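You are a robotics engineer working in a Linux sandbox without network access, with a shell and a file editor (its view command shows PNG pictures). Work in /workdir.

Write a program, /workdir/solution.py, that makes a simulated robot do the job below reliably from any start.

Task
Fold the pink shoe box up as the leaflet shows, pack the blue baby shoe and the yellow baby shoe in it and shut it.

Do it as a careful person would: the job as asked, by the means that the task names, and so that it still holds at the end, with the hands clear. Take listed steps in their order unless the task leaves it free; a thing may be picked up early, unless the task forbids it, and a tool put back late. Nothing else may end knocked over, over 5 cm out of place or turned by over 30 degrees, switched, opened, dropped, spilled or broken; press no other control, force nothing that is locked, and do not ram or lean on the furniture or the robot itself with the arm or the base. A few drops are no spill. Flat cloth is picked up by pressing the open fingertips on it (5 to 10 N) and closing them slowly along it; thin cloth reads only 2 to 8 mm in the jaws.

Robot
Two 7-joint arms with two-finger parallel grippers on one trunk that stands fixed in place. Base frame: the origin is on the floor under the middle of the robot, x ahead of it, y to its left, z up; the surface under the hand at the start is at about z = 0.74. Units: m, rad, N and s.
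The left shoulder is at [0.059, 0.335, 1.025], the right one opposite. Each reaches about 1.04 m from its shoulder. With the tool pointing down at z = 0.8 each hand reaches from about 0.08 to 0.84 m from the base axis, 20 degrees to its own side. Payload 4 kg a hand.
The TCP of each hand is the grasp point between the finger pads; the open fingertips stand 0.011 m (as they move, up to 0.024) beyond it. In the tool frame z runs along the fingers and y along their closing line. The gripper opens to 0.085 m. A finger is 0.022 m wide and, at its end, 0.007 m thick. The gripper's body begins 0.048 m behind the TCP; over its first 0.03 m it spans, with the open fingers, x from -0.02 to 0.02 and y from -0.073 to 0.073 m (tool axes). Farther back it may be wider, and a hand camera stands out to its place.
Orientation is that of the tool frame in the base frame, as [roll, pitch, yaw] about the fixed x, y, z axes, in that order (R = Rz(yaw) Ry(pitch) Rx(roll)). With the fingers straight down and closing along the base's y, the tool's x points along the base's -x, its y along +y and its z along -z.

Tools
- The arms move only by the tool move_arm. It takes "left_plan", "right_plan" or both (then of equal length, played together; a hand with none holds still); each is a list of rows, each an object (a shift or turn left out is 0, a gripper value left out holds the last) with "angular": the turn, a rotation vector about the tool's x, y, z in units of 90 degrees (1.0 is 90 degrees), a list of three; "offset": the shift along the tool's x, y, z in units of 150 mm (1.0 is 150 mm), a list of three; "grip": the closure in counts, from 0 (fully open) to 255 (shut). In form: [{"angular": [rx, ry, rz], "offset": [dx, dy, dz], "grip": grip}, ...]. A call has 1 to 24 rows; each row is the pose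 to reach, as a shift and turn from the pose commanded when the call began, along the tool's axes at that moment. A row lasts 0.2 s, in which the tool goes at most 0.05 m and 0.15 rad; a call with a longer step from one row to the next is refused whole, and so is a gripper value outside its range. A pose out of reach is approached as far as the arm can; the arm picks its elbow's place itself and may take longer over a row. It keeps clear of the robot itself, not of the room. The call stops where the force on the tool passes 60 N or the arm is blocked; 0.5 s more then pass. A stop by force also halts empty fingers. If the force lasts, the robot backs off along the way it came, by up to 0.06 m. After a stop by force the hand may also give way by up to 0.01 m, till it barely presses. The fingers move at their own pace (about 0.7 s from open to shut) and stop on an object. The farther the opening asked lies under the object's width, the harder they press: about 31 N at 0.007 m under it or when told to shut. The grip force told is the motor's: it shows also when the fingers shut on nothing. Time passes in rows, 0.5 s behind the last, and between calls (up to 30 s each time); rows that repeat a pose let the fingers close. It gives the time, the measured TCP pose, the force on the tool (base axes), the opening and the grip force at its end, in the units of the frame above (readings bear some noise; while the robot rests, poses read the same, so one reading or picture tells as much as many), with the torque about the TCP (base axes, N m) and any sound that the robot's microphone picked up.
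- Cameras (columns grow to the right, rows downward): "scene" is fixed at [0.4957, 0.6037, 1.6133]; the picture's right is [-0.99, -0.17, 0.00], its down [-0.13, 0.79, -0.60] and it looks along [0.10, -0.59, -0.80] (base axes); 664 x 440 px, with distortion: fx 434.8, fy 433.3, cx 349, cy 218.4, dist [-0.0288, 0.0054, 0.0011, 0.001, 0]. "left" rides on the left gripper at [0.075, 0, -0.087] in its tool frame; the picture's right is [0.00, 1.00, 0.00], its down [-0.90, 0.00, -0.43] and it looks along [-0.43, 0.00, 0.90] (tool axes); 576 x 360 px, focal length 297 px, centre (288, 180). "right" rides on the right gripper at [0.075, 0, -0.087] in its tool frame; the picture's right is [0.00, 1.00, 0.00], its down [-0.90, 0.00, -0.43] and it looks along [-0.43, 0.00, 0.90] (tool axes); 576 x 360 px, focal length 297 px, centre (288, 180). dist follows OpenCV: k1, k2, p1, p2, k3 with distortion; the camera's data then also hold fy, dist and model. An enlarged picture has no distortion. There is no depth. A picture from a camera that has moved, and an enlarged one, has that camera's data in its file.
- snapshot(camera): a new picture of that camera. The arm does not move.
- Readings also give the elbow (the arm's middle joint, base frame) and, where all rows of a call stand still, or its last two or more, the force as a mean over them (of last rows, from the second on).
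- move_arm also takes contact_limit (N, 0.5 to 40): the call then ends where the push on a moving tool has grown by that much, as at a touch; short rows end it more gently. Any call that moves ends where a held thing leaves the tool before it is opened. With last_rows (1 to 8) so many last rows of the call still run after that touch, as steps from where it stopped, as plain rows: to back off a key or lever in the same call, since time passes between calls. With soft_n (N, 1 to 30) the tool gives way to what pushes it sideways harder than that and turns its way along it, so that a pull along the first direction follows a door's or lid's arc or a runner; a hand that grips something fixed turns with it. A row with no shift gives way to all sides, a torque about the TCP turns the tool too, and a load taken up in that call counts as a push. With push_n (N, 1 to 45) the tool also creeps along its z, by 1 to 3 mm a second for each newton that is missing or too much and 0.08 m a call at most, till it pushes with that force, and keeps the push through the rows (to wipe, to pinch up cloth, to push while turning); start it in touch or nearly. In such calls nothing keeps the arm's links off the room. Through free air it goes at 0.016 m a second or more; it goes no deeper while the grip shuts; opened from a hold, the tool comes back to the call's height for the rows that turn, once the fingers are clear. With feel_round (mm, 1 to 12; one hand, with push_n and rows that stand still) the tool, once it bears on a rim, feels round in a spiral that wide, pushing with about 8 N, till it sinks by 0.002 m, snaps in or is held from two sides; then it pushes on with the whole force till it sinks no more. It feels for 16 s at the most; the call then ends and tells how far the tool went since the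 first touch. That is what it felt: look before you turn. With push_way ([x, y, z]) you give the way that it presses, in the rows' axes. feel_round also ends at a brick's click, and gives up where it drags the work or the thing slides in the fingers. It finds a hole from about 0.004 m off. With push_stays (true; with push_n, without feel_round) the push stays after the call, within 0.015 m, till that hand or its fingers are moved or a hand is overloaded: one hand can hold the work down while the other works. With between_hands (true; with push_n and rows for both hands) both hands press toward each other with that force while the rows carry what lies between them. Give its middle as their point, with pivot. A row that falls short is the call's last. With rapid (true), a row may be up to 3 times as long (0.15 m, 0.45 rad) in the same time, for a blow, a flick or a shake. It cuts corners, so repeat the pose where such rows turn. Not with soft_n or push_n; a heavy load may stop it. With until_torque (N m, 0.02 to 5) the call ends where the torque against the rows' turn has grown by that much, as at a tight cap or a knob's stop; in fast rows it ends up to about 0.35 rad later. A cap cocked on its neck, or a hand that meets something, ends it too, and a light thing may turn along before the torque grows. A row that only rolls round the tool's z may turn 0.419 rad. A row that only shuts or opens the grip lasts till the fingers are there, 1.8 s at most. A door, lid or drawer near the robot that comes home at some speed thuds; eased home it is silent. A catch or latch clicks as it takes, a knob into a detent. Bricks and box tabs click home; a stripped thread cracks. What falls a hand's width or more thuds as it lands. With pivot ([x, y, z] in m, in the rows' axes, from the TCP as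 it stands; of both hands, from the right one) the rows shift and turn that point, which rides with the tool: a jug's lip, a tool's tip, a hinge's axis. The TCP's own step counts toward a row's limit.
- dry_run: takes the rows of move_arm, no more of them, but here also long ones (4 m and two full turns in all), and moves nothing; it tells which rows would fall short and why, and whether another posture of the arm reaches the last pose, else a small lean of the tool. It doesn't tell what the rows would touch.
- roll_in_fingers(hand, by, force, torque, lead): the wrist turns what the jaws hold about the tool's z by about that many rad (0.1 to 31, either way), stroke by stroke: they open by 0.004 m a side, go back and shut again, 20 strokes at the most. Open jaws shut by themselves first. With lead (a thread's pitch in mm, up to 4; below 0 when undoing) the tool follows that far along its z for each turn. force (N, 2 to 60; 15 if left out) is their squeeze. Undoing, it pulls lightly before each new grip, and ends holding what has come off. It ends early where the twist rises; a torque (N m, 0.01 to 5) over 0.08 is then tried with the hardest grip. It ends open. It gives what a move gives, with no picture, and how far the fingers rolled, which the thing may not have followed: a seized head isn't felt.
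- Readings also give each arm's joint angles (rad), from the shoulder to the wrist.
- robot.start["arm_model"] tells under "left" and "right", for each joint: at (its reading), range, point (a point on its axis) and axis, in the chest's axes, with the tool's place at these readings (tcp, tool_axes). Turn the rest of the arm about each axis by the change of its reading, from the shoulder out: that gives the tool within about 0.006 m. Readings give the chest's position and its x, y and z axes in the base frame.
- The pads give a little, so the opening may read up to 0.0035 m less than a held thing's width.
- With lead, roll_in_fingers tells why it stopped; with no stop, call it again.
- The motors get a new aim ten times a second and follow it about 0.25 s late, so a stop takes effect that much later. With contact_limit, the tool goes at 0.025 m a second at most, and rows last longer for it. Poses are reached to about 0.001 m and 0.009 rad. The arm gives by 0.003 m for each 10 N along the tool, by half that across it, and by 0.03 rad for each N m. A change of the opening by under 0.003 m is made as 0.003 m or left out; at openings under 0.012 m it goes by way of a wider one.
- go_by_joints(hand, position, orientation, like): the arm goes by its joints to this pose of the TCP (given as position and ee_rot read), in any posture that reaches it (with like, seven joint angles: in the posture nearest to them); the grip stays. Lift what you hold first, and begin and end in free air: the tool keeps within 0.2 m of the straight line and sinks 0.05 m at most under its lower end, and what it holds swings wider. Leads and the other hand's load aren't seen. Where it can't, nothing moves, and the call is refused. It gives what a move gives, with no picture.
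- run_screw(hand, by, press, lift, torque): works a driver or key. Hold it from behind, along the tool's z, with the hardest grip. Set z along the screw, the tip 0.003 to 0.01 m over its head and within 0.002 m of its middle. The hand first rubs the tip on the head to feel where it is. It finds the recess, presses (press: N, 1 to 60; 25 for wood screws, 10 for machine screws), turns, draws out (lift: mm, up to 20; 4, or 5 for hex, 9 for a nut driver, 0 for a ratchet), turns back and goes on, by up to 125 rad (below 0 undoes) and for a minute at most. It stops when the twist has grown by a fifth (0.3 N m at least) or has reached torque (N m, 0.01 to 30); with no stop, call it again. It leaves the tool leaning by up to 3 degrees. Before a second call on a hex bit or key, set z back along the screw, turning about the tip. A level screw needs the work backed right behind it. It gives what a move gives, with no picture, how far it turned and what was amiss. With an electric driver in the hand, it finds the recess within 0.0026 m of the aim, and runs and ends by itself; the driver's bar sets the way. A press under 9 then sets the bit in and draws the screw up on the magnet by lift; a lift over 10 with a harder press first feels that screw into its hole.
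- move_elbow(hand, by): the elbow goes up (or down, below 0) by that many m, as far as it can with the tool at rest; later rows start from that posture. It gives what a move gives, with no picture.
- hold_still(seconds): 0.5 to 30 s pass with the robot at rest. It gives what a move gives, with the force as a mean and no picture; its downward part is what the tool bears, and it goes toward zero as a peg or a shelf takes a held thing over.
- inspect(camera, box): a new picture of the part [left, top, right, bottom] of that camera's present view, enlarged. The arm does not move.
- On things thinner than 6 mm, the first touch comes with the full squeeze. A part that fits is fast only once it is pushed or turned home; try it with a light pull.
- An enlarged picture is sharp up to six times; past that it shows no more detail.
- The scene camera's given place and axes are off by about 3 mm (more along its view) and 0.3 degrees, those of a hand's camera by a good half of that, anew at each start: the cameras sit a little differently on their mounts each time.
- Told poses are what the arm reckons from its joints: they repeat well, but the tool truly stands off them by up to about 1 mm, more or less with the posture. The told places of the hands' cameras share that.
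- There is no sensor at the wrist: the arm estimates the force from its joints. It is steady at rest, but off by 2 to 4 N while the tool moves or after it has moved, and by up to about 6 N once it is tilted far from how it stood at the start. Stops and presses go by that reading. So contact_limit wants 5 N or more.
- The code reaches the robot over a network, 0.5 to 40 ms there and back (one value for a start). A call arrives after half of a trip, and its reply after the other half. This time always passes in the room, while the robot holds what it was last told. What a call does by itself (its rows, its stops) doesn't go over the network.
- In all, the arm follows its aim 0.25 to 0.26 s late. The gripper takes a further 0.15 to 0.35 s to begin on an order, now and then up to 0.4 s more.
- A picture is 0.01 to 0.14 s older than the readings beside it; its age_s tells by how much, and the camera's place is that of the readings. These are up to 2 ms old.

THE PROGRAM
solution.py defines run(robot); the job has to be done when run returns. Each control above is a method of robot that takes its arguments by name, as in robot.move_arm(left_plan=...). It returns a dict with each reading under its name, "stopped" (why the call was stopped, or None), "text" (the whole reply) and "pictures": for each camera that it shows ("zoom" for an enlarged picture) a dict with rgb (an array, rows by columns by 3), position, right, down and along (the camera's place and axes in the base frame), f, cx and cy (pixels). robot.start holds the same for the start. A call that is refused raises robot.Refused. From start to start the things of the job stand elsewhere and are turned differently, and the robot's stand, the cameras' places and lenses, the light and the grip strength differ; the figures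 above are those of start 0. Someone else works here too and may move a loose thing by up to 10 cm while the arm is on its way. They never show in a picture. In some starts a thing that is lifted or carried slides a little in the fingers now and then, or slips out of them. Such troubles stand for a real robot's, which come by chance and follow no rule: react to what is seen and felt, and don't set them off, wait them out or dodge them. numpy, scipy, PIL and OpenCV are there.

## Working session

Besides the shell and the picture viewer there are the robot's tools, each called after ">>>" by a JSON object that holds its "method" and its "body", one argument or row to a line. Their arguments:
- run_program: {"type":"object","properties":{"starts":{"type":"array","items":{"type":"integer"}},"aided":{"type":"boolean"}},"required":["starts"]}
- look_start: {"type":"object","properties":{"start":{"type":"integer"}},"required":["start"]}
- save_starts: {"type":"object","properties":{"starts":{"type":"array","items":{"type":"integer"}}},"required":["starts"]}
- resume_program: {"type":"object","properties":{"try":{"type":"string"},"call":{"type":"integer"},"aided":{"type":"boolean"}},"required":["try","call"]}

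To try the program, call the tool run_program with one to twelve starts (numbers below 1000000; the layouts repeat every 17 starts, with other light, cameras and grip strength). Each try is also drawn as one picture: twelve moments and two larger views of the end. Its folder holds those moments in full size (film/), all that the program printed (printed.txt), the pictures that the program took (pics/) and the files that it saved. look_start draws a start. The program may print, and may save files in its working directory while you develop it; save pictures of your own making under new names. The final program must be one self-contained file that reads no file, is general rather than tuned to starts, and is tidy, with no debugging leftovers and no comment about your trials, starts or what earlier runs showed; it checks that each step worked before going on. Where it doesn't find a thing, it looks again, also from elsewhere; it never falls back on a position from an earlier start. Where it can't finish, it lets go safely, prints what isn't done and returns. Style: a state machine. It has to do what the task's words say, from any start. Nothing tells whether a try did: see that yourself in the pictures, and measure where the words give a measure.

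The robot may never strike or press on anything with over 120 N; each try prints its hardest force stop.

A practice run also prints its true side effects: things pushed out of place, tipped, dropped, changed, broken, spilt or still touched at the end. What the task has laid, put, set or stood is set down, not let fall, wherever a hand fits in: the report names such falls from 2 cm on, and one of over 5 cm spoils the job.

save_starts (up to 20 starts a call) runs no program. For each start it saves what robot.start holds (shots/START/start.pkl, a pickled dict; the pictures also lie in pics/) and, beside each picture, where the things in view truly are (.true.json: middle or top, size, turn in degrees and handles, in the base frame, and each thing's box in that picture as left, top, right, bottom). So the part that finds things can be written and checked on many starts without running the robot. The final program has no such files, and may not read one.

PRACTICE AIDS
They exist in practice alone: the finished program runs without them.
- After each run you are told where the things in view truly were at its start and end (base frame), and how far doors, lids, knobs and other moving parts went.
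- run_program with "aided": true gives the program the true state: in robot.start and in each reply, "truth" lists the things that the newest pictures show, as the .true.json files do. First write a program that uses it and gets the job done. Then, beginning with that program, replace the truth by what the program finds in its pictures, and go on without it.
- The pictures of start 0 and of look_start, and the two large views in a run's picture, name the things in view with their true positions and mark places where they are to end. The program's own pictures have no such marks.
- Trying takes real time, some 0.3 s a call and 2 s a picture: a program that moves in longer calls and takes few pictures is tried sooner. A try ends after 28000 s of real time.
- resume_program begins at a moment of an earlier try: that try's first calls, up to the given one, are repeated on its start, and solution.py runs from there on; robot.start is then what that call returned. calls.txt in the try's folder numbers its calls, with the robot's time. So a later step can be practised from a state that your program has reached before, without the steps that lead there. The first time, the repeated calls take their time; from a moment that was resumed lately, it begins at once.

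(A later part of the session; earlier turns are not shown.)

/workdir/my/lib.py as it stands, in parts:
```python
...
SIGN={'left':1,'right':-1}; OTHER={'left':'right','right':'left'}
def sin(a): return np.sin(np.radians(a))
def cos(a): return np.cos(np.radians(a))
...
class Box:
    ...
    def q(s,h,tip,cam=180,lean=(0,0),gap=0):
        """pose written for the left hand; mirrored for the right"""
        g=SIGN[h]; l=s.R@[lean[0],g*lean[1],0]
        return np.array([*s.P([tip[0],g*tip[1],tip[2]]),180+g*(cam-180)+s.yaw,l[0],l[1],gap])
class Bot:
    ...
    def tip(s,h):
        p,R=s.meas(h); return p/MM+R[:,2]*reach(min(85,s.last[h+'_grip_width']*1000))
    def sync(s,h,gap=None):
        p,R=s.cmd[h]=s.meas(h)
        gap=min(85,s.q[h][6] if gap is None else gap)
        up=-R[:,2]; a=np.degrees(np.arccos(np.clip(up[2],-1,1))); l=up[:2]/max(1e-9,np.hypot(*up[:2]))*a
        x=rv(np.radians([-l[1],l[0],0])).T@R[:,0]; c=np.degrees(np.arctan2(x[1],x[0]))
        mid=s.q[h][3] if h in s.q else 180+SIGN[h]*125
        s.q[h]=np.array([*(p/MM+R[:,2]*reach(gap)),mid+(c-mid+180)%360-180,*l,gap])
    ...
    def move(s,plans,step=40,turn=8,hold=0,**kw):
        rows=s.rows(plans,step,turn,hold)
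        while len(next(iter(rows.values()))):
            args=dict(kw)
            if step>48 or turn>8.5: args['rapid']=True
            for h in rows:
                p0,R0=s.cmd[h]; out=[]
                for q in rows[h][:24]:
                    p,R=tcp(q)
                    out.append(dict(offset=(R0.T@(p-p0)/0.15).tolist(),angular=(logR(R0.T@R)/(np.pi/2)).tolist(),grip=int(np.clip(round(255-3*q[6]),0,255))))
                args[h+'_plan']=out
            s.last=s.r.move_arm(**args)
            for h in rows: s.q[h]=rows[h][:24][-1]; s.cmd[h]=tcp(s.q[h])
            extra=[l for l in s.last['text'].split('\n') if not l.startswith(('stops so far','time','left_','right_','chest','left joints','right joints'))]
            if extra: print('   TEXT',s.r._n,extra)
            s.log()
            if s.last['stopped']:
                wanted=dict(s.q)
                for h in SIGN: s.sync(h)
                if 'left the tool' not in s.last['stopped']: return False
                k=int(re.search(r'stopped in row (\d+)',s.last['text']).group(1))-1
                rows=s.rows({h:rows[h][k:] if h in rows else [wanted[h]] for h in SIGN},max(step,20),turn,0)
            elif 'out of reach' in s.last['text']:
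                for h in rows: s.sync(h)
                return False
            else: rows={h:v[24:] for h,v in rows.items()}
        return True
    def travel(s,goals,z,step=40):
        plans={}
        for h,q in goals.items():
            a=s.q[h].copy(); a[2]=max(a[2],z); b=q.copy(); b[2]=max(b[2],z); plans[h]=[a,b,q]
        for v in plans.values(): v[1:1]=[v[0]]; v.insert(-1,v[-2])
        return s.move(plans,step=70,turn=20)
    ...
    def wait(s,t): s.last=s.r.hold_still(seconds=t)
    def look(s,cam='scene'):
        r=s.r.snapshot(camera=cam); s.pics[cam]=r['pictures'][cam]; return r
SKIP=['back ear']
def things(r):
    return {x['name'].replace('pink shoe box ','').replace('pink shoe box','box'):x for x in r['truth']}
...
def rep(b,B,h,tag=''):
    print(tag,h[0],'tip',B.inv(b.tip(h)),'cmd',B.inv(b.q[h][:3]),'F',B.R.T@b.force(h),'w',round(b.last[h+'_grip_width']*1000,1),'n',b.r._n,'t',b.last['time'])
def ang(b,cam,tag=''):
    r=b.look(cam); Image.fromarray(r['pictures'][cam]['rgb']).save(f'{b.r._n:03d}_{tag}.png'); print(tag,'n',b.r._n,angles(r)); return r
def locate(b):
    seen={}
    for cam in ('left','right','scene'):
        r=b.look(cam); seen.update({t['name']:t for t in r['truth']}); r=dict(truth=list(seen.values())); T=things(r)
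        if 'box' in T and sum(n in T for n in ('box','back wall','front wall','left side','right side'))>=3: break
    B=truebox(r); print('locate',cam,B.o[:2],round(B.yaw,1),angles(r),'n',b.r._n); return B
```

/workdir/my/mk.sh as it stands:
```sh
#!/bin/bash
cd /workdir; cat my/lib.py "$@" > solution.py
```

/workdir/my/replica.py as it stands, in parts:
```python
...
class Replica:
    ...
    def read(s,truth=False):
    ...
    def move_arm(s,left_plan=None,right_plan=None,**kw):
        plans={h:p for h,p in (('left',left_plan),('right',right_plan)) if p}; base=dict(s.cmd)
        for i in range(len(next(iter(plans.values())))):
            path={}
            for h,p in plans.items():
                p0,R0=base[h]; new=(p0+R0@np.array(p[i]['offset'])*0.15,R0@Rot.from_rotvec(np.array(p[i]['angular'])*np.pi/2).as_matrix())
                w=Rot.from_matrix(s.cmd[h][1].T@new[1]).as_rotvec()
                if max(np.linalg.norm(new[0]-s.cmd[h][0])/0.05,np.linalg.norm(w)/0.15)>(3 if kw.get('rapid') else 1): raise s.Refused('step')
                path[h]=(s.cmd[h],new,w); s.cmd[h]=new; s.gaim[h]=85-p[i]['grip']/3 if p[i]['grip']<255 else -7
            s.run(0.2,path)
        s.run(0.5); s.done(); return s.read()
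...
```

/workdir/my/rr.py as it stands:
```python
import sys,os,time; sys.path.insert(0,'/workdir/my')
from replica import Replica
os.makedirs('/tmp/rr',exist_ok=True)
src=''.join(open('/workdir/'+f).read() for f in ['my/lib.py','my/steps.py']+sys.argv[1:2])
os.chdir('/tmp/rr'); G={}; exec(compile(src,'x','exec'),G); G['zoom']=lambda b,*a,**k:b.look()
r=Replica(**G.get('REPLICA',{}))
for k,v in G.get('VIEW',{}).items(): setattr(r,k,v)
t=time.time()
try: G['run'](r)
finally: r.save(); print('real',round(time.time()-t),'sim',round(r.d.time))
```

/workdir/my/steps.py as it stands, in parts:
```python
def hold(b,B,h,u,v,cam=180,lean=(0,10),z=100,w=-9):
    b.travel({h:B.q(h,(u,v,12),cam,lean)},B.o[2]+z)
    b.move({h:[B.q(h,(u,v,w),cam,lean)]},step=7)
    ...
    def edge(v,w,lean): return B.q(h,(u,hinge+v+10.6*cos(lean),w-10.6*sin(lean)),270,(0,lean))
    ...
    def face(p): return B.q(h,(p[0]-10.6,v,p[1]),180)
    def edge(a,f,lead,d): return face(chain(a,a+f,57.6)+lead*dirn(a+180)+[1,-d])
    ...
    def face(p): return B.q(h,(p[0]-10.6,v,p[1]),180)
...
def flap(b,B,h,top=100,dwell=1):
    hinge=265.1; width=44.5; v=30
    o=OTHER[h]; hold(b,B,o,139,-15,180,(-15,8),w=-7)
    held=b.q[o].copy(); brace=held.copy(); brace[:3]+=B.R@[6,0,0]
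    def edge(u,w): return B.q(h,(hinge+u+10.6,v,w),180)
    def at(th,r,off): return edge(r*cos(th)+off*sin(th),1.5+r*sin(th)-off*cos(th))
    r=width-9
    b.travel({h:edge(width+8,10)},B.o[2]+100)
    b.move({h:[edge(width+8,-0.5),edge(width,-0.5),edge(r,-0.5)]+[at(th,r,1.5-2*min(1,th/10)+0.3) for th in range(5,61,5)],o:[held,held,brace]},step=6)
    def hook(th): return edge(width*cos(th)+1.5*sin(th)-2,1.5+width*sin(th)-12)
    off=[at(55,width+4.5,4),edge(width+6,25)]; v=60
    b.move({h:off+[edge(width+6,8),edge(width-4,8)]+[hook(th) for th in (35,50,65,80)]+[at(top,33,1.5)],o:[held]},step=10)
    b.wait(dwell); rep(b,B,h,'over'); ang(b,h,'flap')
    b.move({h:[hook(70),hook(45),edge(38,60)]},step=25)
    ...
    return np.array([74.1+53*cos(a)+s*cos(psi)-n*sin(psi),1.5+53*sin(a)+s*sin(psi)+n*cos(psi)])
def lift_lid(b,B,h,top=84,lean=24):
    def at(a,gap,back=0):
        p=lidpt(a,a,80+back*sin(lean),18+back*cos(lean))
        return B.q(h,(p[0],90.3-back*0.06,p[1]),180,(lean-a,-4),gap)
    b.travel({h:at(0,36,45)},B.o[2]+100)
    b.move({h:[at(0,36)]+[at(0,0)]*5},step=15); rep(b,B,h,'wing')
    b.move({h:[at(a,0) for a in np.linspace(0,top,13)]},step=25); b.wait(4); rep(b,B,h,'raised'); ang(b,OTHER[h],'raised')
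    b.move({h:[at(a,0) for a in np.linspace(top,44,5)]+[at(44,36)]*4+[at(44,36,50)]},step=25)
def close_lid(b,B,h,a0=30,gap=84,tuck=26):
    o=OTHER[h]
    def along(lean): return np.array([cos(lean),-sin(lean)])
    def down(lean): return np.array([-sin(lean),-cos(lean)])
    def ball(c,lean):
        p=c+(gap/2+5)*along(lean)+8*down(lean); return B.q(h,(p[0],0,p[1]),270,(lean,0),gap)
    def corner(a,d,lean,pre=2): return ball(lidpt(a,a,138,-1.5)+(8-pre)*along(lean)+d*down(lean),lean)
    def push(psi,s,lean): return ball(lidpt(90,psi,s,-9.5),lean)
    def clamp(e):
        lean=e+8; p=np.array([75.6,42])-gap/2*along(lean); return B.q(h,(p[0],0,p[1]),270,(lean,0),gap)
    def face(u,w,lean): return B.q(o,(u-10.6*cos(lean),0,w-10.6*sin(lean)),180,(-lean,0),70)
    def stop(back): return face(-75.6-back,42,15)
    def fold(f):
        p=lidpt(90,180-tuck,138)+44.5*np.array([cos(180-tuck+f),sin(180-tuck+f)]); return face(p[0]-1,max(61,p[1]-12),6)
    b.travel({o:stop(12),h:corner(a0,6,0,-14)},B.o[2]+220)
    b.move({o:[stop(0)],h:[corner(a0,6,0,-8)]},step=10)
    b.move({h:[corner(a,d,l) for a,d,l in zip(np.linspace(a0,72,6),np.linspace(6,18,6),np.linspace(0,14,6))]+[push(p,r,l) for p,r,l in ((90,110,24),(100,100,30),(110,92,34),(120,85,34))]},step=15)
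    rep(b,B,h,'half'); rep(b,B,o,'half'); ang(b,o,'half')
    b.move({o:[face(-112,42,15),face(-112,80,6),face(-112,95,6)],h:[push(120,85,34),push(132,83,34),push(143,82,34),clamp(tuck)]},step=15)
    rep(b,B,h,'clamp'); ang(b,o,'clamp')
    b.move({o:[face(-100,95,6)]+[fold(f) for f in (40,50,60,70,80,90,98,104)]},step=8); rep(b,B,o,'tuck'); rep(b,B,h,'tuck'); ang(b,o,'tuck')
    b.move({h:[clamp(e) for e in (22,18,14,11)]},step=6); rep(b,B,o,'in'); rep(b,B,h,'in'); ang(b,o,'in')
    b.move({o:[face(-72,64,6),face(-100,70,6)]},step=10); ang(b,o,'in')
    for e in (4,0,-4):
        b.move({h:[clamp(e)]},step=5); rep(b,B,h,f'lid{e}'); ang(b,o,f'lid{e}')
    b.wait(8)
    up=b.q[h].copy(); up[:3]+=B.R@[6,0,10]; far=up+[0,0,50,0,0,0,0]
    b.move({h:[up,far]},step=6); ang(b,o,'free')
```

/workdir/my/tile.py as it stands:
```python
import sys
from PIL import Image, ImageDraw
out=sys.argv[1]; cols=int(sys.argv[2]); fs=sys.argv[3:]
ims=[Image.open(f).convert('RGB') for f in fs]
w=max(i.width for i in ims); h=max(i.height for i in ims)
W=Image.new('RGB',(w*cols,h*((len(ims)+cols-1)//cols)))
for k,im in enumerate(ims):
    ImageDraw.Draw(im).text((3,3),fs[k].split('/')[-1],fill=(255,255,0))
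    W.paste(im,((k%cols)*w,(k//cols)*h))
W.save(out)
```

View /workdir/my/u.png

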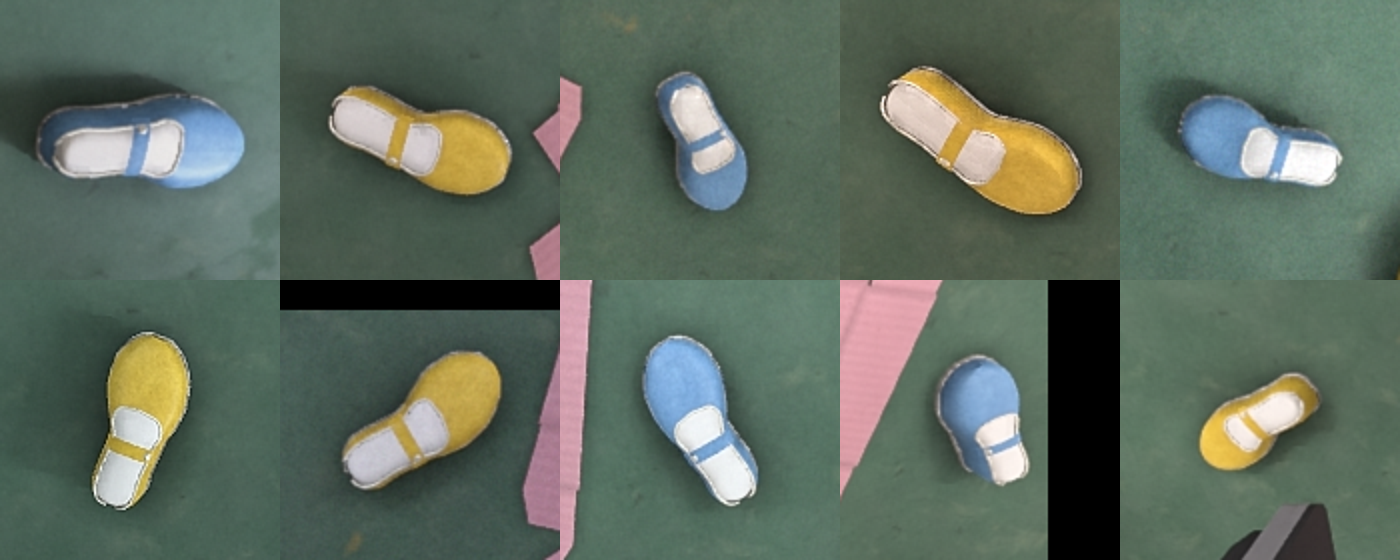

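```bash
cd /workdir && python3 - <<'E'
s=open('my/steps.py').read()
s=s.replace("[fold(f) for f in (40,50,60,70,80,90,98,104)]","[fold(f) for f in (40,50,60,70,80,90,98,104,109)]")
s=s.replace("""    b.move({h:[clamp(e) for e in (22,18,14,11)]},step=6)""","""    b.move({h:[clamp(e) for e in (22,18,14,12)]},step=6)""")
s=s.replace("[face(-72,64,6),face(-100,70,6)]","[face(-72,62,8),face(-105,62,10)]")
s=s.replace("b.move({h:off+[edge(width+6,8),edge(width-4,8)]+[hook(th) for th in (35,50,65,80)]+[at(top,33,1.5)],o:[held]},step=10)","b.move({h:off+[edge(width+6,8),edge(width-4,8)]+[hook(th) for th in (35,50,65,80)]+[at(top+4,33,1.5)],o:[held]},step=10)")
s+='''def pack(b,B,h,name):
    g=SIGN[h]
    b.travel({h:B.q(h,(0,230,220),200,(0,0),70)},B.o[2]+220)
    for cam in (h,'scene',OTHER[h]):
        T=things(b.look(cam))
        if name in T: break
    c=np.array(T[name]['centre'])*1000; cam=180+g*((g*(T[name]['yaw']-180)+20)%180-20)
    def at(w,gap): return np.array([c[0],c[1],B.o[2]+w,cam,0,0,gap])
    b.travel({h:at(50,75)},B.o[2]+120)
    b.move({h:[at(9,75)]+[at(9,0)]*5},step=20); rep(b,B,h,'grip'); w=b.last[h+'_grip_width']*1000
    b.q[h][6]=w; b.q[h][:3]=b.tip(h)
    def put(z,gap): return B.q(h,(5,35,z),180,(0,0),gap)
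    grip=w-9
    b.move({h:[at(9,grip),at(110,grip),put(110,grip),put(25,grip)]},step=35,turn=12); rep(b,B,h,'over')
    b.move({h:[put(12,grip)]},step=7,hold=1); rep(b,B,h,'down')
    b.move({h:[put(12,w+10)]*4+[put(120,w+10)]},step=30); r=b.look(h); print(things(r).get(name))
'''
open('my/steps.py','w').write(s)
E
cat > my/e7.py <<'E'
REPLICA=dict(o=(390,-20),yaw=0,sets={'side':88,'ear':88,'front wall':90,'wall top':90,'inner wall':90,'wing':95})
VIEW=dict(views=[(270,8)],centre=(60,0,90),scale=1.05)
def run(robot):
    b=Bot(robot); B=locate(b); SKIP.clear(); SKIP.extend(['front ear'])
    if B.o[1]>0:
        h='left'
        b.travel({h:B.q(h,(-66,20,75),270)},860)
        for w in (54,50,46):
            b.move({h:[B.q(h,(-66,20,w),270)]},step=5,hold=1); rep(b,B,h,'press'); click='click' in b.last['text']; ang(b,h,'press')
            if click: break
        b.travel({k:B.q(k,(100,160,150),250) for k in SIGN},860); B=locate(b)
    h='left' if B.o[1]>0 else 'right'; o=OTHER[h]
    b.travel({h:B.q(h,(300,55,100),180),o:B.q(o,(137,30,100),180,(-15,15))},840)
    SKIP.extend(['side','ear','wall top','inner wall','front wall'])
    flap(b,B,h)
    h,o=o,h
    b.travel({h:B.q(h,(139,130,110),180),o:B.q(o,(200,130,110),180)},850)
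    b.travel({h:B.q(h,(212,100,120),180),o:B.q(o,(-30,30,100),180,(-6,8))},840); B=locate(b)
    hold(b,B,o,-30,30,180,(-6,8))
    lift_lid(b,B,h)
    b.travel({k:B.q(k,(0,190,220),230) for k in SIGN},960); B=locate(b)
    if 'left_elbow' in b.last:
        for k,name in (('left','blue baby shoe'),('right','yellow baby shoe')):
            pack(b,B,k,name); b.travel({k:B.q(k,(0,190,220),230)},960)
        B=locate(b)
    close_lid(b,B,o)
    SKIP.clear()
    b.travel({k:B.q(k,(0,190,200),250) for k in SIGN},900); b.wait(20); B=locate(b)
E
python3 my/rr.py my/e7.py 2>&1 | cut -c1-160 | grep -v "^lid\|^half"; my/mk.sh my/steps.py my/e7.py
```

```text
   [click]
locate left [390. -20.] 0.0 front_wall=90 inner_wall=90 Lfront_ear=88 Llid_wing=95 Lside=88 Rfront_ear=88 Rlid_wing=95 Rside=88 wall_top=90 | box [0.39, -0.02, 
over r tip [272.4 -60.3  34.3] cmd [269.2 -60.   33.9] F [ 4.1 -0.3  0.9] w 0 n 8 t 16.2
flap n 9 Llid_wing=95 lid_flap=90 Rlid_wing=95 | box [0.386, -0.018, 0.741] -90.7 tilt 0
locate left [386.  -18.2] -0.7 Llid_wing=95 lid_flap=49 Rlid_wing=95 | box [0.386, -0.018, 0.741] -90.7 tilt 0 n 13
     . 17 Lpadm>left lid wing:36
wing l tip [208.   89.   19.5] cmd [207.1  90.3  19.5] F [ 1.2 -1.6  0.1] w 2.6 n 17 t 28.5
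     . 18 Lpadp>left lid wing:35 Lpadm>left lid wing:36
     . 19 Lpadp>left lid wing:35 Lpadm>left lid wing:35
raised l tip [ 71.1  90.2 135.6] cmd [ 70.1  90.3 135.7] F [1.2 0.1 0.1] w 3.0 n 19 t 35.6
raised n 20 back_wall=79 Llid_wing=93 lid=5 lid_flap=49 Rlid_wing=95 | box [0.385, -0.018, 0.741] -90.1 tilt 0
locate left [387.8 -19.2] -2.1 back_wall=41 Llid_wing=95 lid_flap=49 Rlid_wing=95 | box [0.388, -0.019, 0.741] -92.1 tilt 0 n 23
     . 26 Rknuckm>lid flap:1 Routerm>lid flap:0 Rbackm>lid:2
clamp r tip [41.5 -0.5 66.4] cmd [40.8  0.  65.5] F [ 1.  -0.7  2. ] w 84.0 n 28 t 53.0
clamp n 29 back_wall=90 Llid_wing=95 lid=62 lid_flap=49 Rlid_wing=95 | box [0.386, -0.02, 0.741] -91.8 tilt 0
     . 30 Linnerp>lid flap:1 Linnerm>lid flap:1
tuck l tip [-71.3   0.3  59.1] cmd [-66.9  -0.   59.9] F [-5.8  0.4 -1.9] w 70.0 n 30 t 55.7
tuck r tip [45.1 -0.2 68. ] cmd [40.8  0.  65.5] F [ 5.7 -0.3  5.8] w 83.8 n 30 t 55.7
tuck n 31 back_wall=86 Llid_wing=95 lid=65 lid_flap=98 Rlid_wing=95 | box [0.386, -0.02, 0.741] -92.1 tilt 0
     . 32 Linnerp>lid flap:3 Linnerm>lid flap:2 NEAR left pod/right outerm:23
in l tip [-71.2   0.   57.9] cmd [-66.9  -0.   59.9] F [-5.5  0.  -4.5] w 70.0 n 32 t 57.0
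in r tip [40.  -0.1 60.4] cmd [36.1 -0.  56.4] F [ 5.2 -0.2  9.4] w 83.8 n 32 t 57.0
in n 33 back_wall=88 Llid_wing=95 lid=77 lid_flap=106 Rlid_wing=95 | box [0.386, -0.02, 0.741] -92.1 tilt 0
in n 35 back_wall=86 Llid_wing=95 lid=81 lid_flap=93 Rlid_wing=95 | box [0.382, -0.021, 0.741] -92.1 tilt 0
free n 44 back_wall=88 Llid_wing=95 lid=95 lid_flap=83 Rlid_wing=95 | box [0.387, -0.028, 0.741] -92.0 tilt 0
     . 45 NEAR left outerm/right cam:30
locate left [388.7 -29.1] -2.3 back_wall=87 front_wall=90 inner_wall=90 Lback_ear=89 Lfront_ear=90 Llid_wing=95 Lside=90 lid=92 lid_flap=86 Rback_ear=89 Rfront_
real 12 sim 94
```

>>> {"method": "resume_program", "body": {
  "try": "026_start0",
  "call": 103,
  "aided": true
}}

```text
start 0: the program ran to its end; ended at 377 s after 70 calls; force stops 0; side effects: shoe box on the floor; baby shoe l on the floor; picture: runs/030_start0/film.png
truly, at the start (base frame, m): pink shoe box middle [0.545, -0.054, 0.741], turned -51.0 degrees; blue baby shoe middle [0.525, 0.328, 0.755], turned 90.0 degrees; pink shoe box inside top [0.546, -0.053, 0.743], turned -51.0 degrees; yellow baby shoe middle [0.461, -0.306, 0.755], turned 69.0 degrees; pink shoe box left back ear middle [0.546, 0.105, 0.741], turned to 0.0 degrees (shut 90.0, open 0.0); pink shoe box left lid wing middle [0.631, 0.158, 0.741], turned to 0.0 degrees (shut 90.0, open 0.0); pink shoe box left side middle [0.468, 0.042, 0.741], turned to 0.0 degrees (shut 90.0, open 0.0); pink shoe box right front ear middle [0.544, -0.213, 0.741], turned to -0.0 degrees (shut 90.0, open 0.0); pink shoe box back wall middle [0.624, 0.009, 0.741], turned to -0.0 degrees (shut 90.0, open 0.0); pink shoe box lid middle [0.698, 0.069, 0.741], turned to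 0.0 degrees (shut 90.0, open 0.0); pink shoe box inner wall middle [0.42, -0.154, 0.741], turned to 0.0 degrees (shut 90.0, open 0.0); pink shoe box wall top middle [0.443, -0.136, 0.741], turned to -0.0 degrees (shut 90.0, open 0.0); pink shoe box front wall middle [0.466, -0.117, 0.741], turned to -0.0 degrees (shut 90.0, open 0.0); pink shoe box left front ear middle [0.39, -0.02, 0.741], turned to -0.0 degrees (shut 90.0, open 0.0); pink shoe box right side middle [0.622, -0.15, 0.741], turned to 0.0 degrees (shut 90.0, open 0.0); pink shoe box lid flap middle [0.77, 0.125, 0.741], turned to 0.0 degrees (shut 90.0, open 0.0)
truly, at the end (base frame, m): 
truly, parts that move: pink shoe box left back ear turns from 90 (shut) to 0 (open) degrees: 0 at the start, 0 to 89.1 on the way, 88 at the end; pink shoe box left lid wing turns from 90 (shut) to 0 (open) degrees: 0 at the start, 0 to 94.9 on the way, 93.1 at the end; pink shoe box left side turns from 90 (shut) to 0 (open) degrees: 0 at the start, 0 to 89.7 on the way, 89.7 at the end; pink shoe box right front ear turns from 90 (shut) to 0 (open) degrees: -0 at the start, -0 to -0 on the way, -0 at the end; pink shoe box back wall turns from 90 (shut) to 0 (open) degrees: -0 at the start, -0.1 to 82.2 on the way, 65.1 at the end; pink shoe box lid turns from 90 (shut) to 0 (open) degrees: 0 at the start, -2.1 to 56.6 on the way, 55.8 at the end; pink shoe box inner wall turns from 90 (shut) to 0 (open) degrees: 0 at the start, 0 to 86 on the way, 85.2 at the end; pink shoe box wall top turns from 90 (shut) to 0 (open) degrees: -0 at the start, -0 to 94.5 on the way, 94 at the end
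, -0.056, 0.758], 'size': [0.105, 0.048, 0.031], 'yaw': 179.0, 'tilt': 0, 'foot_top_z': [0.743, 0.774]}
locate left [391.  -20.4] -1.8 back_wall=36 Llid_wing=93 lid=-2 lid_flap=54 Rlid_wing=96 | box [0.391, -0.02, 0.741] -92.0 tilt 0 n 44
   TEXT 45 ['right hand out of reach, approached as far as the arm can: row 8 (row 8: joint 4 at its end (1 is at the shoulder); short by 0.018 m and 0.035 rad)']
half r tip [ 74.1   0.2 100.6] cmd [74.3  0.  99.9] F [1.6 2.2 0.9] w 84.0 n 47 t 330.2
half l tip [-84.5  -1.9  55.4] cmd [-85.8  -0.   39.3] F [-0.9  2.5 32.4] w 74.5 n 47 t 330.2
half n 48 back_wall=69 Llid_wing=93 lid=54 lid_flap=55 Rlid_wing=96 | box [0.379, -0.02, 0.741] -92.0 tilt 0
   TEXT 49 ['stopped in row 5 (left hand): the held thing left the tool; the commanded pose is now the measured one']
clamp r tip [42.6 -0.  68.7] cmd [40.8 -0.  65.5] F [4.3 1.  7.1] w 84.8 n 50 t 333.4
clamp n 51 back_wall=72 Llid_wing=93 lid=56 lid_flap=55 Rlid_wing=96 | box [0.336, -0.016, 0.741] -92.0 tilt 0
tuck l tip [-68.3  -0.1  62.2] cmd [-66.9  -0.   59.9] F [-5.6  0.8  4.8] w 69.2 n 52 t 336.3
tuck r tip [42.9 -0.1 70.3] cmd [40.8 -0.  65.5] F [5.9 1.8 9.7] w 85.1 n 52 t 336.3
tuck n 53 back_wall=68 Llid_wing=93 lid=57 lid_flap=112 Rlid_wing=96 | box [0.335, -0.017, 0.744] -92.0 tilt 2
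in l tip [-71.   -0.   60.4] cmd [-66.9  -0.   59.9] F [-9.9  0.7  0.6] w 68.9 n 54 t 337.8
in r tip [43.9  0.9 67.6] cmd [36.1 -0.  56.4] F [13.6  1.5 21.2] w 82.9 n 54 t 337.8
in n 55 back_wall=67 Llid_wing=93 lid=57 lid_flap=114 Rlid_wing=96 | box [0.335, -0.017, 0.742] -92.0 tilt 0
in n 57 back_wall=70 Llid_wing=93 lid=54 lid_flap=64 Rlid_wing=96 | box [0.308, -0.016, 0.741] -92.0 tilt 0
lid4 r tip [36.5  0.4 53.5] cmd [34.5  0.  50.7] F [5.6 1.8 7.2] w 84.3 n 58 t 340.7
lid4 n 59 back_wall=70 Llid_wing=93 lid=54 lid_flap=63 Rlid_wing=96 | box [0.307, -0.016, 0.741] -92.0 tilt 0
lid0 r tip [39.7  0.1 55.1] cmd [34.  -0.  47.8] F [10.4  2.4 13.1] w 84.8 n 60 t 341.6
lid0 n 61 back_wall=69 Llid_wing=93 lid=56 lid_flap=61 Rlid_wing=96 | box [0.307, -0.016, 0.741] -92.0 tilt 0
lid-4 r tip [42.2  0.4 57.4] cmd [33.7  0.  44.9] F [14.8  1.3 20.4] w 85.1 n 62 t 342.5
lid-4 n 63 back_wall=69 Llid_wing=93 lid=56 lid_flap=59 Rlid_wing=95 | box [0.307, -0.016, 0.741] -92.0 tilt 0
free n 66 back_wall=65 Llid_wing=93 lid=56 lid_flap=70 Rlid_wing=95 | box [0.297, -0.016, 0.741] -92.0 tilt 0
   TEXT 67 ['heard: thud']
locate scene [236.   7.] 0.0  | box [0.236, 0.007, 0.052] -90.0 tilt 43 n 71
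```

```bash
cd /workdir && head -24 runs/030_start0/printed.txt | cut -c1-220; grep -E "^(4[0-7]) " runs/030_start0/log.txt | cut -c1-220; cat runs/030_start0/calls.txt | sed -n '140,150p'
```

```text
locate left [390.8 -20.2] -0.8 front_wall=90 inner_wall=85 Llid_wing=95 Lside=90 Rlid_wing=96 Rside=90 wall_top=94 | box [0.391, -0.02, 0.742] -91.0 tilt 0 n 3
over r tip [270.2 -60.3  34.7] cmd [269.2 -60.   33.9] F [ 4.7  2.2 -0.1] w 0.0 n 10 t 253.2
flap n 11 Llid_wing=95 lid_flap=103 Rlid_wing=96 | box [0.392, -0.021, 0.742] -92.0 tilt 0
locate left [391.8 -21.2] -1.5 Llid_wing=95 lid_flap=54 Rlid_wing=96 | box [0.392, -0.021, 0.742] -92.0 tilt 0 n 15
   TEXT 18 ['left hand out of reach, approached as far as the arm can: row 4 (row 4: joint 4, 6 at its end (1 is at the shoulder); short by 0.008 m and 0.087 rad)']
   TEXT 19 ['left hand out of reach, approached as far as the arm can: row 5 (row 5: joint 4, 6 at its end (1 is at the shoulder); short by 0.014 m and 0.017 rad)']
wing l tip [211.5  90.6  47.8] cmd [211.   90.7  46.6] F [-1.5  1.6 -0.6] w 36.1 n 19 t 266.2
raised l tip [ 71.5  91.3 136.1] cmd [ 70.1  90.3 135.7] F [ 4.6  0.6 -4. ] w 3.6 n 21 t 276.7
raised n 22 back_wall=82 Llid_wing=93 lid_flap=54 Rlid_wing=96 | box [0.391, -0.02, 0.741] -92.0 tilt 0
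locate left [391.  -20.4] -1.8 back_wall=36 Llid_wing=93 lid=-2 lid_flap=54 Rlid_wing=96 | box [0.391, -0.02, 0.741] -92.0 tilt 0 n 25
grip l tip [123.  352.8  10. ] cmd [122.8 352.5   9. ] F [ 2.8 -1.  -2.4] w 42.0 n 29 t 291.2
over l tip [ 5.3 34.5 25.7] cmd [ 5. 35. 25.] F [ 1.  -1.  -1.7] w 42.0 n 30 t 295.1
down l tip [ 5.2 34.7 13.2] cmd [ 5. 35. 12.] F [ 2.1 -0.8 -0.4] w 42.0 n 31 t 296.3
{'name': 'blue baby shoe', 'centre': [0.398, 0.013, 0.758], 'size': [0.105, 0.048, 0.031], 'yaw': -2.0, 'tilt': 0, 'foot_top_z': [0.743, 0.774]}
grip r tip [  79.1 -283.3   12.2] cmd [  79.1 -283.2    9. ] F [1.8 1.6 1.7] w 42.0 n 38 t 307.6
over r tip [  4.6 -35.   25.5] cmd [  5. -35.  25.] F [1.7 1.5 0.1] w 42.0 n 39 t 311.7
down r tip [  5.7 -34.6  14.9] cmd [  5. -35.  12.] F [1.3 0.4 6.9] w 42.0 n 40 t 312.8
{'name': 'yellow baby shoe', 'centre': [0.396, -0.056, 0.758], 'size': [0.105, 0.048, 0.031], 'yaw': 179.0, 'tilt': 0, 'foot_top_z': [0.743, 0.774]}
locate left [391.  -20.4] -1.8 back_wall=36 Llid_wing=93 lid=-2 lid_flap=54 Rlid_wing=96 | box [0.391, -0.02, 0.741] -92.0 tilt 0 n 44
   TEXT 45 ['right hand out of reach, approached as far as the arm can: row 8 (row 8: joint 4 at its end (1 is at the shoulder); short by 0.018 m and 0.035 rad)']
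half r tip [ 74.1   0.2 100.6] cmd [74.3  0.  99.9] F [1.6 2.2 0.9] w 84.0 n 47 t 330.2
half l tip [-84.5  -1.9  55.4] cmd [-85.8  -0.   39.3] F [-0.9  2.5 32.4] w 74.5 n 47 t 330.2
half n 48 back_wall=69 Llid_wing=93 lid=54 lid_flap=55 Rlid_wing=96 | box [0.379, -0.02, 0.741] -92.0 tilt 0
   TEXT 49 ['stopped in row 5 (left hand): the held thing left the tool; the commanded pose is now the measured one']
40 312.8 l q [397.1 169.5 960.  228.2   0.    0.    0. ] F [ 0.  -1.1  0. ] el [ 294.1  461.8 1349.1] j [-27  41 -88 103  41  79  63]
40 312.8 r q [394.9 -55.5 752.  178.2   0.    0.   33. ] F [1.3 0.4 6.9] el [ 406.9 -314.9 1263. ] j [  4  56 -59 107  60  55  86]
41 315.1 l q [397.1 169.5 960.  228.2   0.    0.    0. ] F [-0.3 -0.8 -0.4] el [ 294.1  461.8 1349.1] j [-27  41 -88 103  41  79  63]
41 315.1 r q [394.9 -55.5 860.  178.2   0.    0.   52. ] F [1.3 0.7 0.6] el [ 366.9 -343.  1312. ] j [ -1  48 -69 102  49  66  94]
43 317.3 l q [397.1 169.5 960.  228.2   0.    0.    0. ] F [ 0.1 -0.3 -0.5] el [ 294.1  461.8 1349.1] j [-27  41 -88 103  41  79  63]
43 317.3 r q [ 384.9 -210.3  960.   128.2    0.     0.     0. ] F [0.5 1.  1.1] el [ 202.9 -439.9 1405. ] j [-34  26 -76 107  27  69  78]
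45 320.4 l q [293.2 -17.3 779.3 178.2 -15.    0.5  70. ] F [ 1.2  0.5 -1.8] el [ 312.  272. 1357.] j [ 15  39 -82 104  54  79  70]
45 320.4 r q [700.1 -30.3 821.7  88.2   0.    0.   84. ] F [0.4 0.3 1.6] el [ 419.9 -173.1 1175. ] j [ 25  70 -40   2  40 109  64]
46 325.2 l q [305.2 -17.6 779.3 178.2 -15.    0.5  70. ] F [-0.7  2.9 32.6] el [ 365.1  196.1 1282.1] j [ 25  53 -65 116  77  65  50]
46 325.2 r q [694.1 -30.1 821.7  88.2   0.    0.   84. ] F [0.4 0.7 1.4] el [ 442.1 -215.9 1158.9] j [ 18  72 -40  28  38  86  53]
47 330.2 l q [305.2 -17.6 779.3 178.2 -15.    0.5  70. ] F [-0.8  2.5 32.4] el [ 365.1  196.1 1282.1] j [ 25  53 -65 116  77  65  50]
47 330.2 r q [465.3 -22.8 839.9  88.2  34.   -1.1  84. ] F [1.7 2.1 0.9] el [ 445.7 -262.  1176.9] j [ 11  69 -50  51  22  98  41]
140 307.6 s move_arm
141 311.7 s move_arm
142 312.8 s move_arm
143 315.1 s move_arm
144 315.1 s snapshot
145 317.3 s move_arm
146 317.3 s snapshot
147 320.4 s move_arm
148 325.2 s move_arm
149 330.2 s move_arm
150 330.2 s snapshot
```

View /workdir/runs/030_start0/film.png

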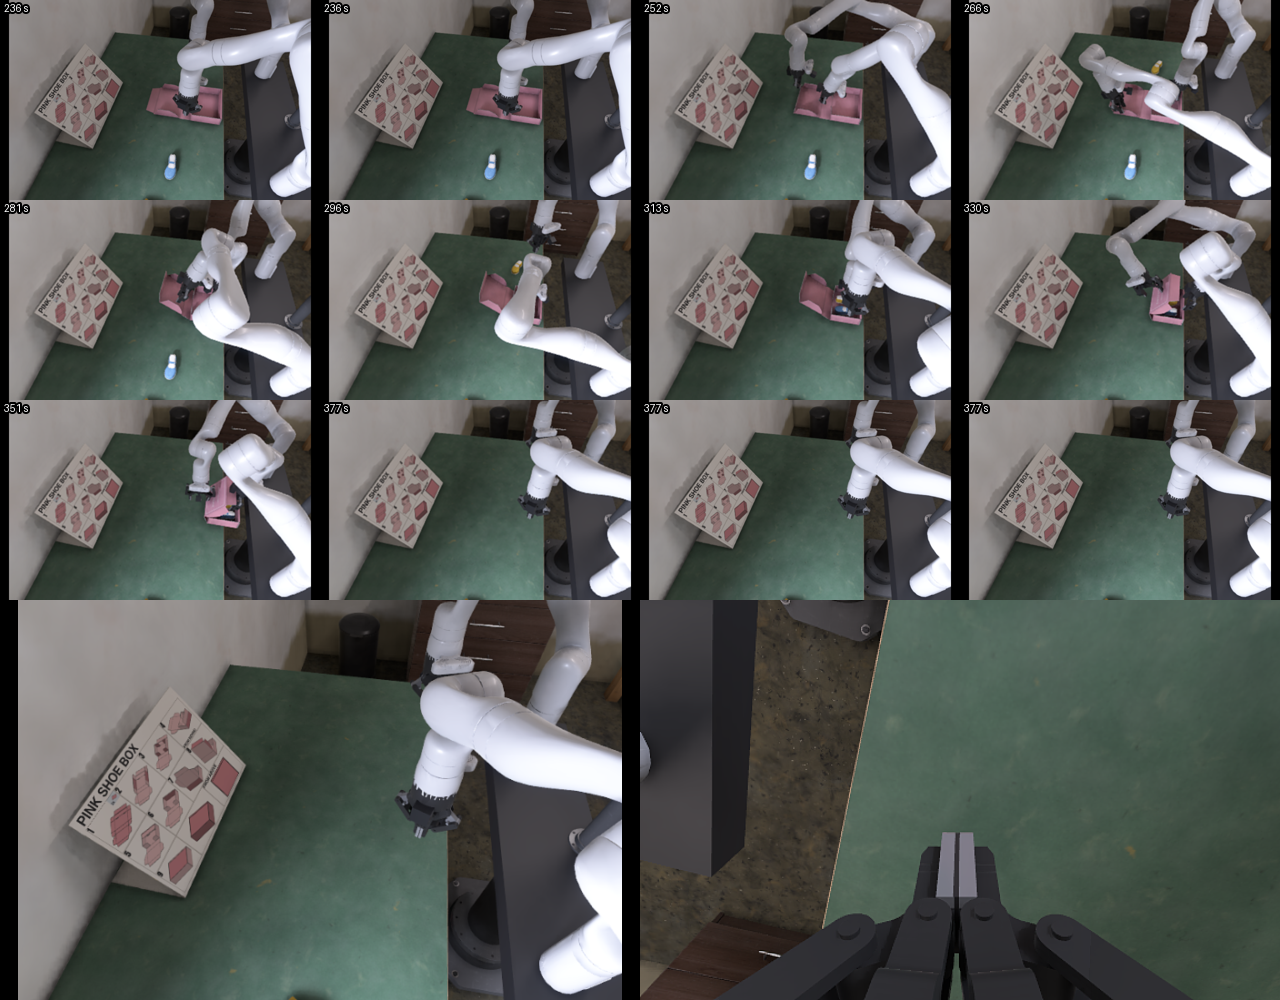

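```bash
cd /workdir && python3 - <<'E'
s=open('my/replica.py').read()
s=s.replace("                path[h]=(s.cmd[h],new,w);","""                D=np.linalg.norm(new[0]-new[1][:,2]*0.3095-[0.06,0.335 if h=='left' else -0.335,1.025])*1e3
                if D>715: s.seen['REACH '+h]=max(D,s.seen.get('REACH '+h,0))
                if D<255: s.seen['FOLD '+h]=min(D,s.seen.get('FOLD '+h,999))
                path[h]=(s.cmd[h],new,w);""")
open('my/replica.py','w').write(s)
s=open('my/lib.py').read()
s=s.replace("if 'left the tool' not in s.last['stopped']: return False","if 'left the tool' not in s.last['stopped']: raise SystemExit('stopped')")
s=s.replace("""                for h in rows: s.sync(h)
                return False""","""                raise SystemExit('reach')""")
open('my/lib.py','w').write(s)
s=open('my/steps.py').read()
s=s.replace("def lift_lid(b,B,h,top=84,lean=24)","def lift_lid(b,B,h,top=84,lean=19)")
s=s.replace("B.q(h,(p[0],0,p[1]),270,(lean,0),gap)","B.q(h,(p[0],20,p[1]),270,(lean,0),gap)")
s=s.replace("B.q(o,(u-10.6*cos(lean),0,w-10.6*sin(lean))","B.q(o,(u-10.6*cos(lean),-10,w-10.6*sin(lean))")
s=s.replace("b.travel({o:stop(12),h:corner(a0,6,0,-14)},B.o[2]+220)","b.travel({o:stop(12),h:corner(a0,6,-8,-10)},B.o[2]+190)")
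s=s.replace("h:[corner(a0,6,0,-8)]}","h:[corner(a0,6,-6,-8)]}").replace("np.linspace(0,14,6))]+[push","np.linspace(-3,14,6))]+[push")
open('my/steps.py','w').write(s)
E
cat > my/e8.py <<'E'
def run(robot):
    b=Bot(robot); B=locate(b); SKIP.extend(['side','ear','wall top','inner wall','front wall'])
    close_lid(b,B,'right')
    SKIP.clear()
    b.travel({k:B.q(k,(0,190,200),250) for k in SIGN},900); b.wait(20); B=locate(b)
E
python3 my/rr.py my/e7.py 2>&1 | cut -c1-160 | grep "^  \|^free\|^locate"; my/mk.sh my/steps.py my/e8.py
```

```text
   [click]
locate left [390. -20.] 0.0 front_wall=90 inner_wall=90 Lfront_ear=88 Llid_wing=95 Lside=88 Rfront_ear=88 Rlid_wing=95 Rside=88 wall_top=90 | box [0.39, -0.02, 
     . 5 REACH right:732
     . 6 REACH right:719
     . 7 REACH right:719
locate left [386.  -18.2] -0.7 Llid_wing=95 lid_flap=49 Rlid_wing=95 | box [0.386, -0.018, 0.741] -90.7 tilt 0 n 13
     . 16 REACH left:730
     . 17 REACH left:720 Lpadp>left lid wing:36 Lpadm>left lid wing:36
     . 18 Lpadm>left lid wing:36
     . 19 Lpadp>left lid wing:35 Lpadm>left lid wing:35
     . 22 NEAR left module/right outerp:27
locate left [388.3 -18.9] -2.3 back_wall=41 Llid_wing=95 lid_flap=49 Rlid_wing=95 | box [0.388, -0.019, 0.741] -92.3 tilt 0 n 23
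     . 26 Routerm>lid flap:0 Rknuckm>lid flap:1 Rbackm>lid:2
     . 30 Linnerp>lid flap:2 Linnerm>lid flap:1
     . 32 Linnerp>lid flap:4 Linnerm>lid flap:4 NEAR left pod/right outerm:23
     . 34 NEAR left pod/right outerm:0
free n 44 back_wall=88 Llid_wing=95 lid=95 lid_flap=83 Rlid_wing=95 | box [0.389, -0.025, 0.741] -93.5 tilt 0
locate left [390.7 -26.2] -3.8 back_wall=87 front_wall=90 inner_wall=90 Lback_ear=89 Lfront_ear=90 Llid_wing=95 Lside=90 lid=93 lid_flap=86 Rback_ear=89 Rfront_
```

>>> {"method": "resume_program", "body": {
  "try": "030_start0",
  "call": 146,
  "aided": true
}}

```text
start 0: the program ran to its end; ended at 374 s after 29 calls; force stops 0; side effects: none; picture: runs/031_start0/film.png
truly, at the start (base frame, m): pink shoe box middle [0.545, -0.054, 0.741], turned -51.0 degrees; blue baby shoe middle [0.525, 0.328, 0.755], turned 90.0 degrees; pink shoe box inside top [0.546, -0.053, 0.743], turned -51.0 degrees; yellow baby shoe middle [0.461, -0.306, 0.755], turned 69.0 degrees; pink shoe box left back ear middle [0.546, 0.105, 0.741], turned to 0.0 degrees (shut 90.0, open 0.0); pink shoe box left lid wing middle [0.631, 0.158, 0.741], turned to 0.0 degrees (shut 90.0, open 0.0); pink shoe box left side middle [0.468, 0.042, 0.741], turned to 0.0 degrees (shut 90.0, open 0.0); pink shoe box right front ear middle [0.544, -0.213, 0.741], turned to -0.0 degrees (shut 90.0, open 0.0); pink shoe box back wall middle [0.624, 0.009, 0.741], turned to -0.0 degrees (shut 90.0, open 0.0); pink shoe box lid middle [0.698, 0.069, 0.741], turned to 0.0 degrees (shut 90.0, open 0.0); pink shoe box inner wall middle [0.42, -0.154, 0.741], turned to 0.0 degrees (shut 90.0, open 0.0); pink shoe box wall top middle [0.443,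 -0.136, 0.741], turned to -0.0 degrees (shut 90.0, open 0.0); pink shoe box front wall middle [0.466, -0.117, 0.741], turned to -0.0 degrees (shut 90.0, open 0.0); pink shoe box left front ear middle [0.39, -0.02, 0.741], turned to -0.0 degrees (shut 90.0, open 0.0); pink shoe box right side middle [0.622, -0.15, 0.741], turned to 0.0 degrees (shut 90.0, open 0.0); pink shoe box lid flap middle [0.77, 0.125, 0.741], turned to 0.0 degrees (shut 90.0, open 0.0)
truly, at the end (base frame, m): 
truly, parts that move: pink shoe box left back ear turns from 90 (shut) to 0 (open) degrees: 0 at the start, 0 to 143.2 on the way, 84.2 at the end; pink shoe box left lid wing turns from 90 (shut) to 0 (open) degrees: 0 at the start, 0 to 111.9 on the way, 94.8 at the end; pink shoe box left side turns from 90 (shut) to 0 (open) degrees: 0 at the start, 0 to 89.7 on the way, 89.6 at the end; pink shoe box right front ear turns from 90 (shut) to 0 (open) degrees: -0 at the start, -0 to -0 on the way, -0 at the end; pink shoe box back wall turns from 90 (shut) to 0 (open) degrees: -0 at the start, -0.1 to 82.2 on the way, 28.8 at the end; pink shoe box lid turns from 90 (shut) to 0 (open) degrees: 0 at the start, -2.1 to 97.2 on the way, 80.7 at the end; pink shoe box inner wall turns from 90 (shut) to 0 (open) degrees: 0 at the start, 0 to 86 on the way, 86 at the end; pink shoe box wall top turns from 90 (shut) to 0 (open) degrees: -0 at the start, -0 to 94.5 on the way, 93.2 at the end
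locate left [391.  -20.4] -1.8 back_wall=36 front_wall=90 inner_wall=86 Llid_wing=93 Lside=90 lid=-2 lid_flap=54 Rlid_wing=96 Rside=90 wall_top=93 | box [0.391, -0.02, 0.741] -92.0 tilt 0 n 3
half r tip [ 73.7 -20.8 100.2] cmd [ 74.3 -20.   99.9] F [1.3 0.9 2.9] w 84.8 n 6 t 326.8
half l tip [-90.1 -13.1  53.1] cmd [-85.8 -10.   39.3] F [-8.9  2.9 24.3] w 73.9 n 6 t 326.8
half n 7 back_wall=32 Llid_wing=112 lid=97 lid_flap=55 Rlid_wing=129 | box [0.382, -0.021, 0.741] -92.0 tilt 0
   TEXT 8 ['stopped in row 5 (left hand): the held thing left the tool; the commanded pose is now the measured one']
clamp r tip [ 40.  -20.2  65.3] cmd [ 40.8 -20.   65.5] F [1.8 1.5 0.7] w 84.3 n 9 t 330.2
clamp n 10 back_wall=46 Llid_wing=96 lid=69 lid_flap=55 Rlid_wing=96 | box [0.305, -0.013, 0.741] -97.0 tilt 0
tuck l tip [-66.8  -9.9  60.2] cmd [-66.9 -10.   59.9] F [-1.9 -1.3  1.3] w 69.2 n 11 t 333.1
tuck r tip [ 41.8 -20.3  66.4] cmd [ 40.8 -20.   65.5] F [3.8 1.8 0.2] w 85.1 n 11 t 333.1
tuck n 12 back_wall=35 Llid_wing=95 lid=71 lid_flap=78 Rlid_wing=96 | box [0.302, -0.011, 0.741] -97.0 tilt 0
in l tip [-66.6  -9.8  60.1] cmd [-66.9 -10.   59.9] F [ 0.1 -0.5  0.2] w 69.2 n 13 t 334.6
in r tip [ 36.3 -20.4  56.9] cmd [ 36.1 -20.   56.4] F [1.9 2.4 1.6] w 84.3 n 13 t 334.6
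in n 14 back_wall=16 Llid_wing=95 lid=79 lid_flap=71 Rlid_wing=96 | box [0.258, -0.01, 0.741] -95.0 tilt 0
in n 16 back_wall=27 Llid_wing=95 lid=81 lid_flap=60 Rlid_wing=96 | box [0.259, -0.012, 0.738] -93.0 tilt 6
lid4 r tip [ 34.  -20.9  51.2] cmd [ 34.5 -20.   50.7] F [0.4 1.4 1.3] w 84.3 n 17 t 337.5
lid4 n 18 back_wall=28 Llid_wing=95 lid=81 lid_flap=60 Rlid_wing=96 | box [0.259, -0.012, 0.738] -93.0 tilt 6
lid0 r tip [ 33.9 -20.4  47.5] cmd [ 34.  -20.   47.8] F [0.6 0.1 2.6] w 84.3 n 19 t 338.4
lid0 n 20 back_wall=28 Llid_wing=95 lid=81 lid_flap=60 Rlid_wing=96 | box [0.259, -0.012, 0.738] -93.0 tilt 6
lid-4 r tip [ 33.5 -20.1  44.8] cmd [ 33.7 -20.   44.9] F [-0.4  0.2  1.6] w 84.3 n 21 t 339.3
lid-4 n 22 back_wall=28 Llid_wing=95 lid=81 lid_flap=60 Rlid_wing=96 | box [0.259, -0.012, 0.738] -93.0 tilt 6
free n 25 back_wall=29 Llid_wing=95 lid=81 lid_flap=60 Rlid_wing=96 | box [0.259, -0.012, 0.738] -93.0 tilt 5
   TEXT 26 ['heard: thud, thud']
locate scene [295. -28.] -17.0  | box [0.295, -0.028, 0.106] -107.0 tilt 73 n 30
```

```bash
cd /workdir && grep -E "^([4-9]) " runs/031_start0/log.txt | cut -c1-200; ls runs/031_start0/film runs/031_start0/*.png; python3 my/tile.py my/t.png 3 runs/031_start0/film/0[1-4]*.png runs/031_start0/007_half.png runs/030_start0/048_half.png
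```

```text
4 320.6 l q [292.9 -27.3 779.3 178.2 -15.    0.5  70. ] F [ 2.2  2.6 25.1] el [ 361.8  182.1 1278.1] j [ 28  54 -65 116  76  65  49]
4 320.6 r q [696.8 -50.2 830.9  88.2  -8.    0.3  84. ] F [0.5 0.9 1.3] el [ 429.9 -260.9 1212.9] j [ 12  64 -41  49  43  72  44]
5 321.6 l q [304.9 -27.6 779.3 178.2 -15.    0.5  70. ] F [-9.2  3.1 24.5] el [ 365.   185.9 1277. ] j [ 27  54 -65 115  76  65  50]
5 321.6 r q [694.6 -50.2 828.4  88.2  -6.    0.2  84. ] F [0.7 0.8 0.9] el [ 433.1 -256.  1205.1] j [ 12  65 -42  46  42  75  46]
6 326.8 l q [304.9 -27.6 779.3 178.2 -15.    0.5  70. ] F [-8.8  3.2 24.3] el [ 365.   187.1 1278.1] j [ 27  54 -65 115  76  65  50]
6 326.8 r q [464.6 -42.8 839.9  88.2  34.   -1.1  84. ] F [1.3 0.9 2.9] el [ 447.2 -281.  1181.9] j [  8  69 -51  54  23  97  41]
8 328.5 l q [268.2 -26.5 833.9 178.2  -6.    0.2  70. ] F [ 0.8 -0.6 -2. ] el [ 369.   194.9 1277. ] j [ 25  54 -69 115  71  65  52]
8 328.5 r q [431.1 -41.7 805.5  88.2  34.   -1.1  84. ] F [1.9 1.1 1.1] el [ 447.  -283.9 1184. ] j [  8  68 -51  56  22  95  41]
9 330.2 l q [268.2 -26.5 833.9 178.2  -6.    0.2  70. ] F [ 0.8 -0.7 -2. ] el [ 372.   224.9 1287.1] j [ 20  52 -74 111  63  67  61]
9 330.2 r q [431.1 -41.7 805.5  88.2  34.   -1.1  84. ] F [1.8 1.4 0.7] el [ 447.9 -290.9 1184. ] j [  7  69 -50  64  23  88  39]
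runs/031_start0/007_half.png
runs/031_start0/010_clamp.png
runs/031_start0/012_tuck.png
runs/031_start0/014_in.png
runs/031_start0/016_in.png
runs/031_start0/018_lid4.png
runs/031_start0/020_lid0.png
runs/031_start0/022_lid-4.png
runs/031_start0/025_free.png
runs/031_start0/film.png

runs/031_start0/film:
00_236s.png
01_252s.png
02_266s.png
03_281s.png
04_296s.png
05_313s.png
06_317s.png
07_335s.png
08_353s.png
09_374s.png
10_374s.png
11_374s.png
```

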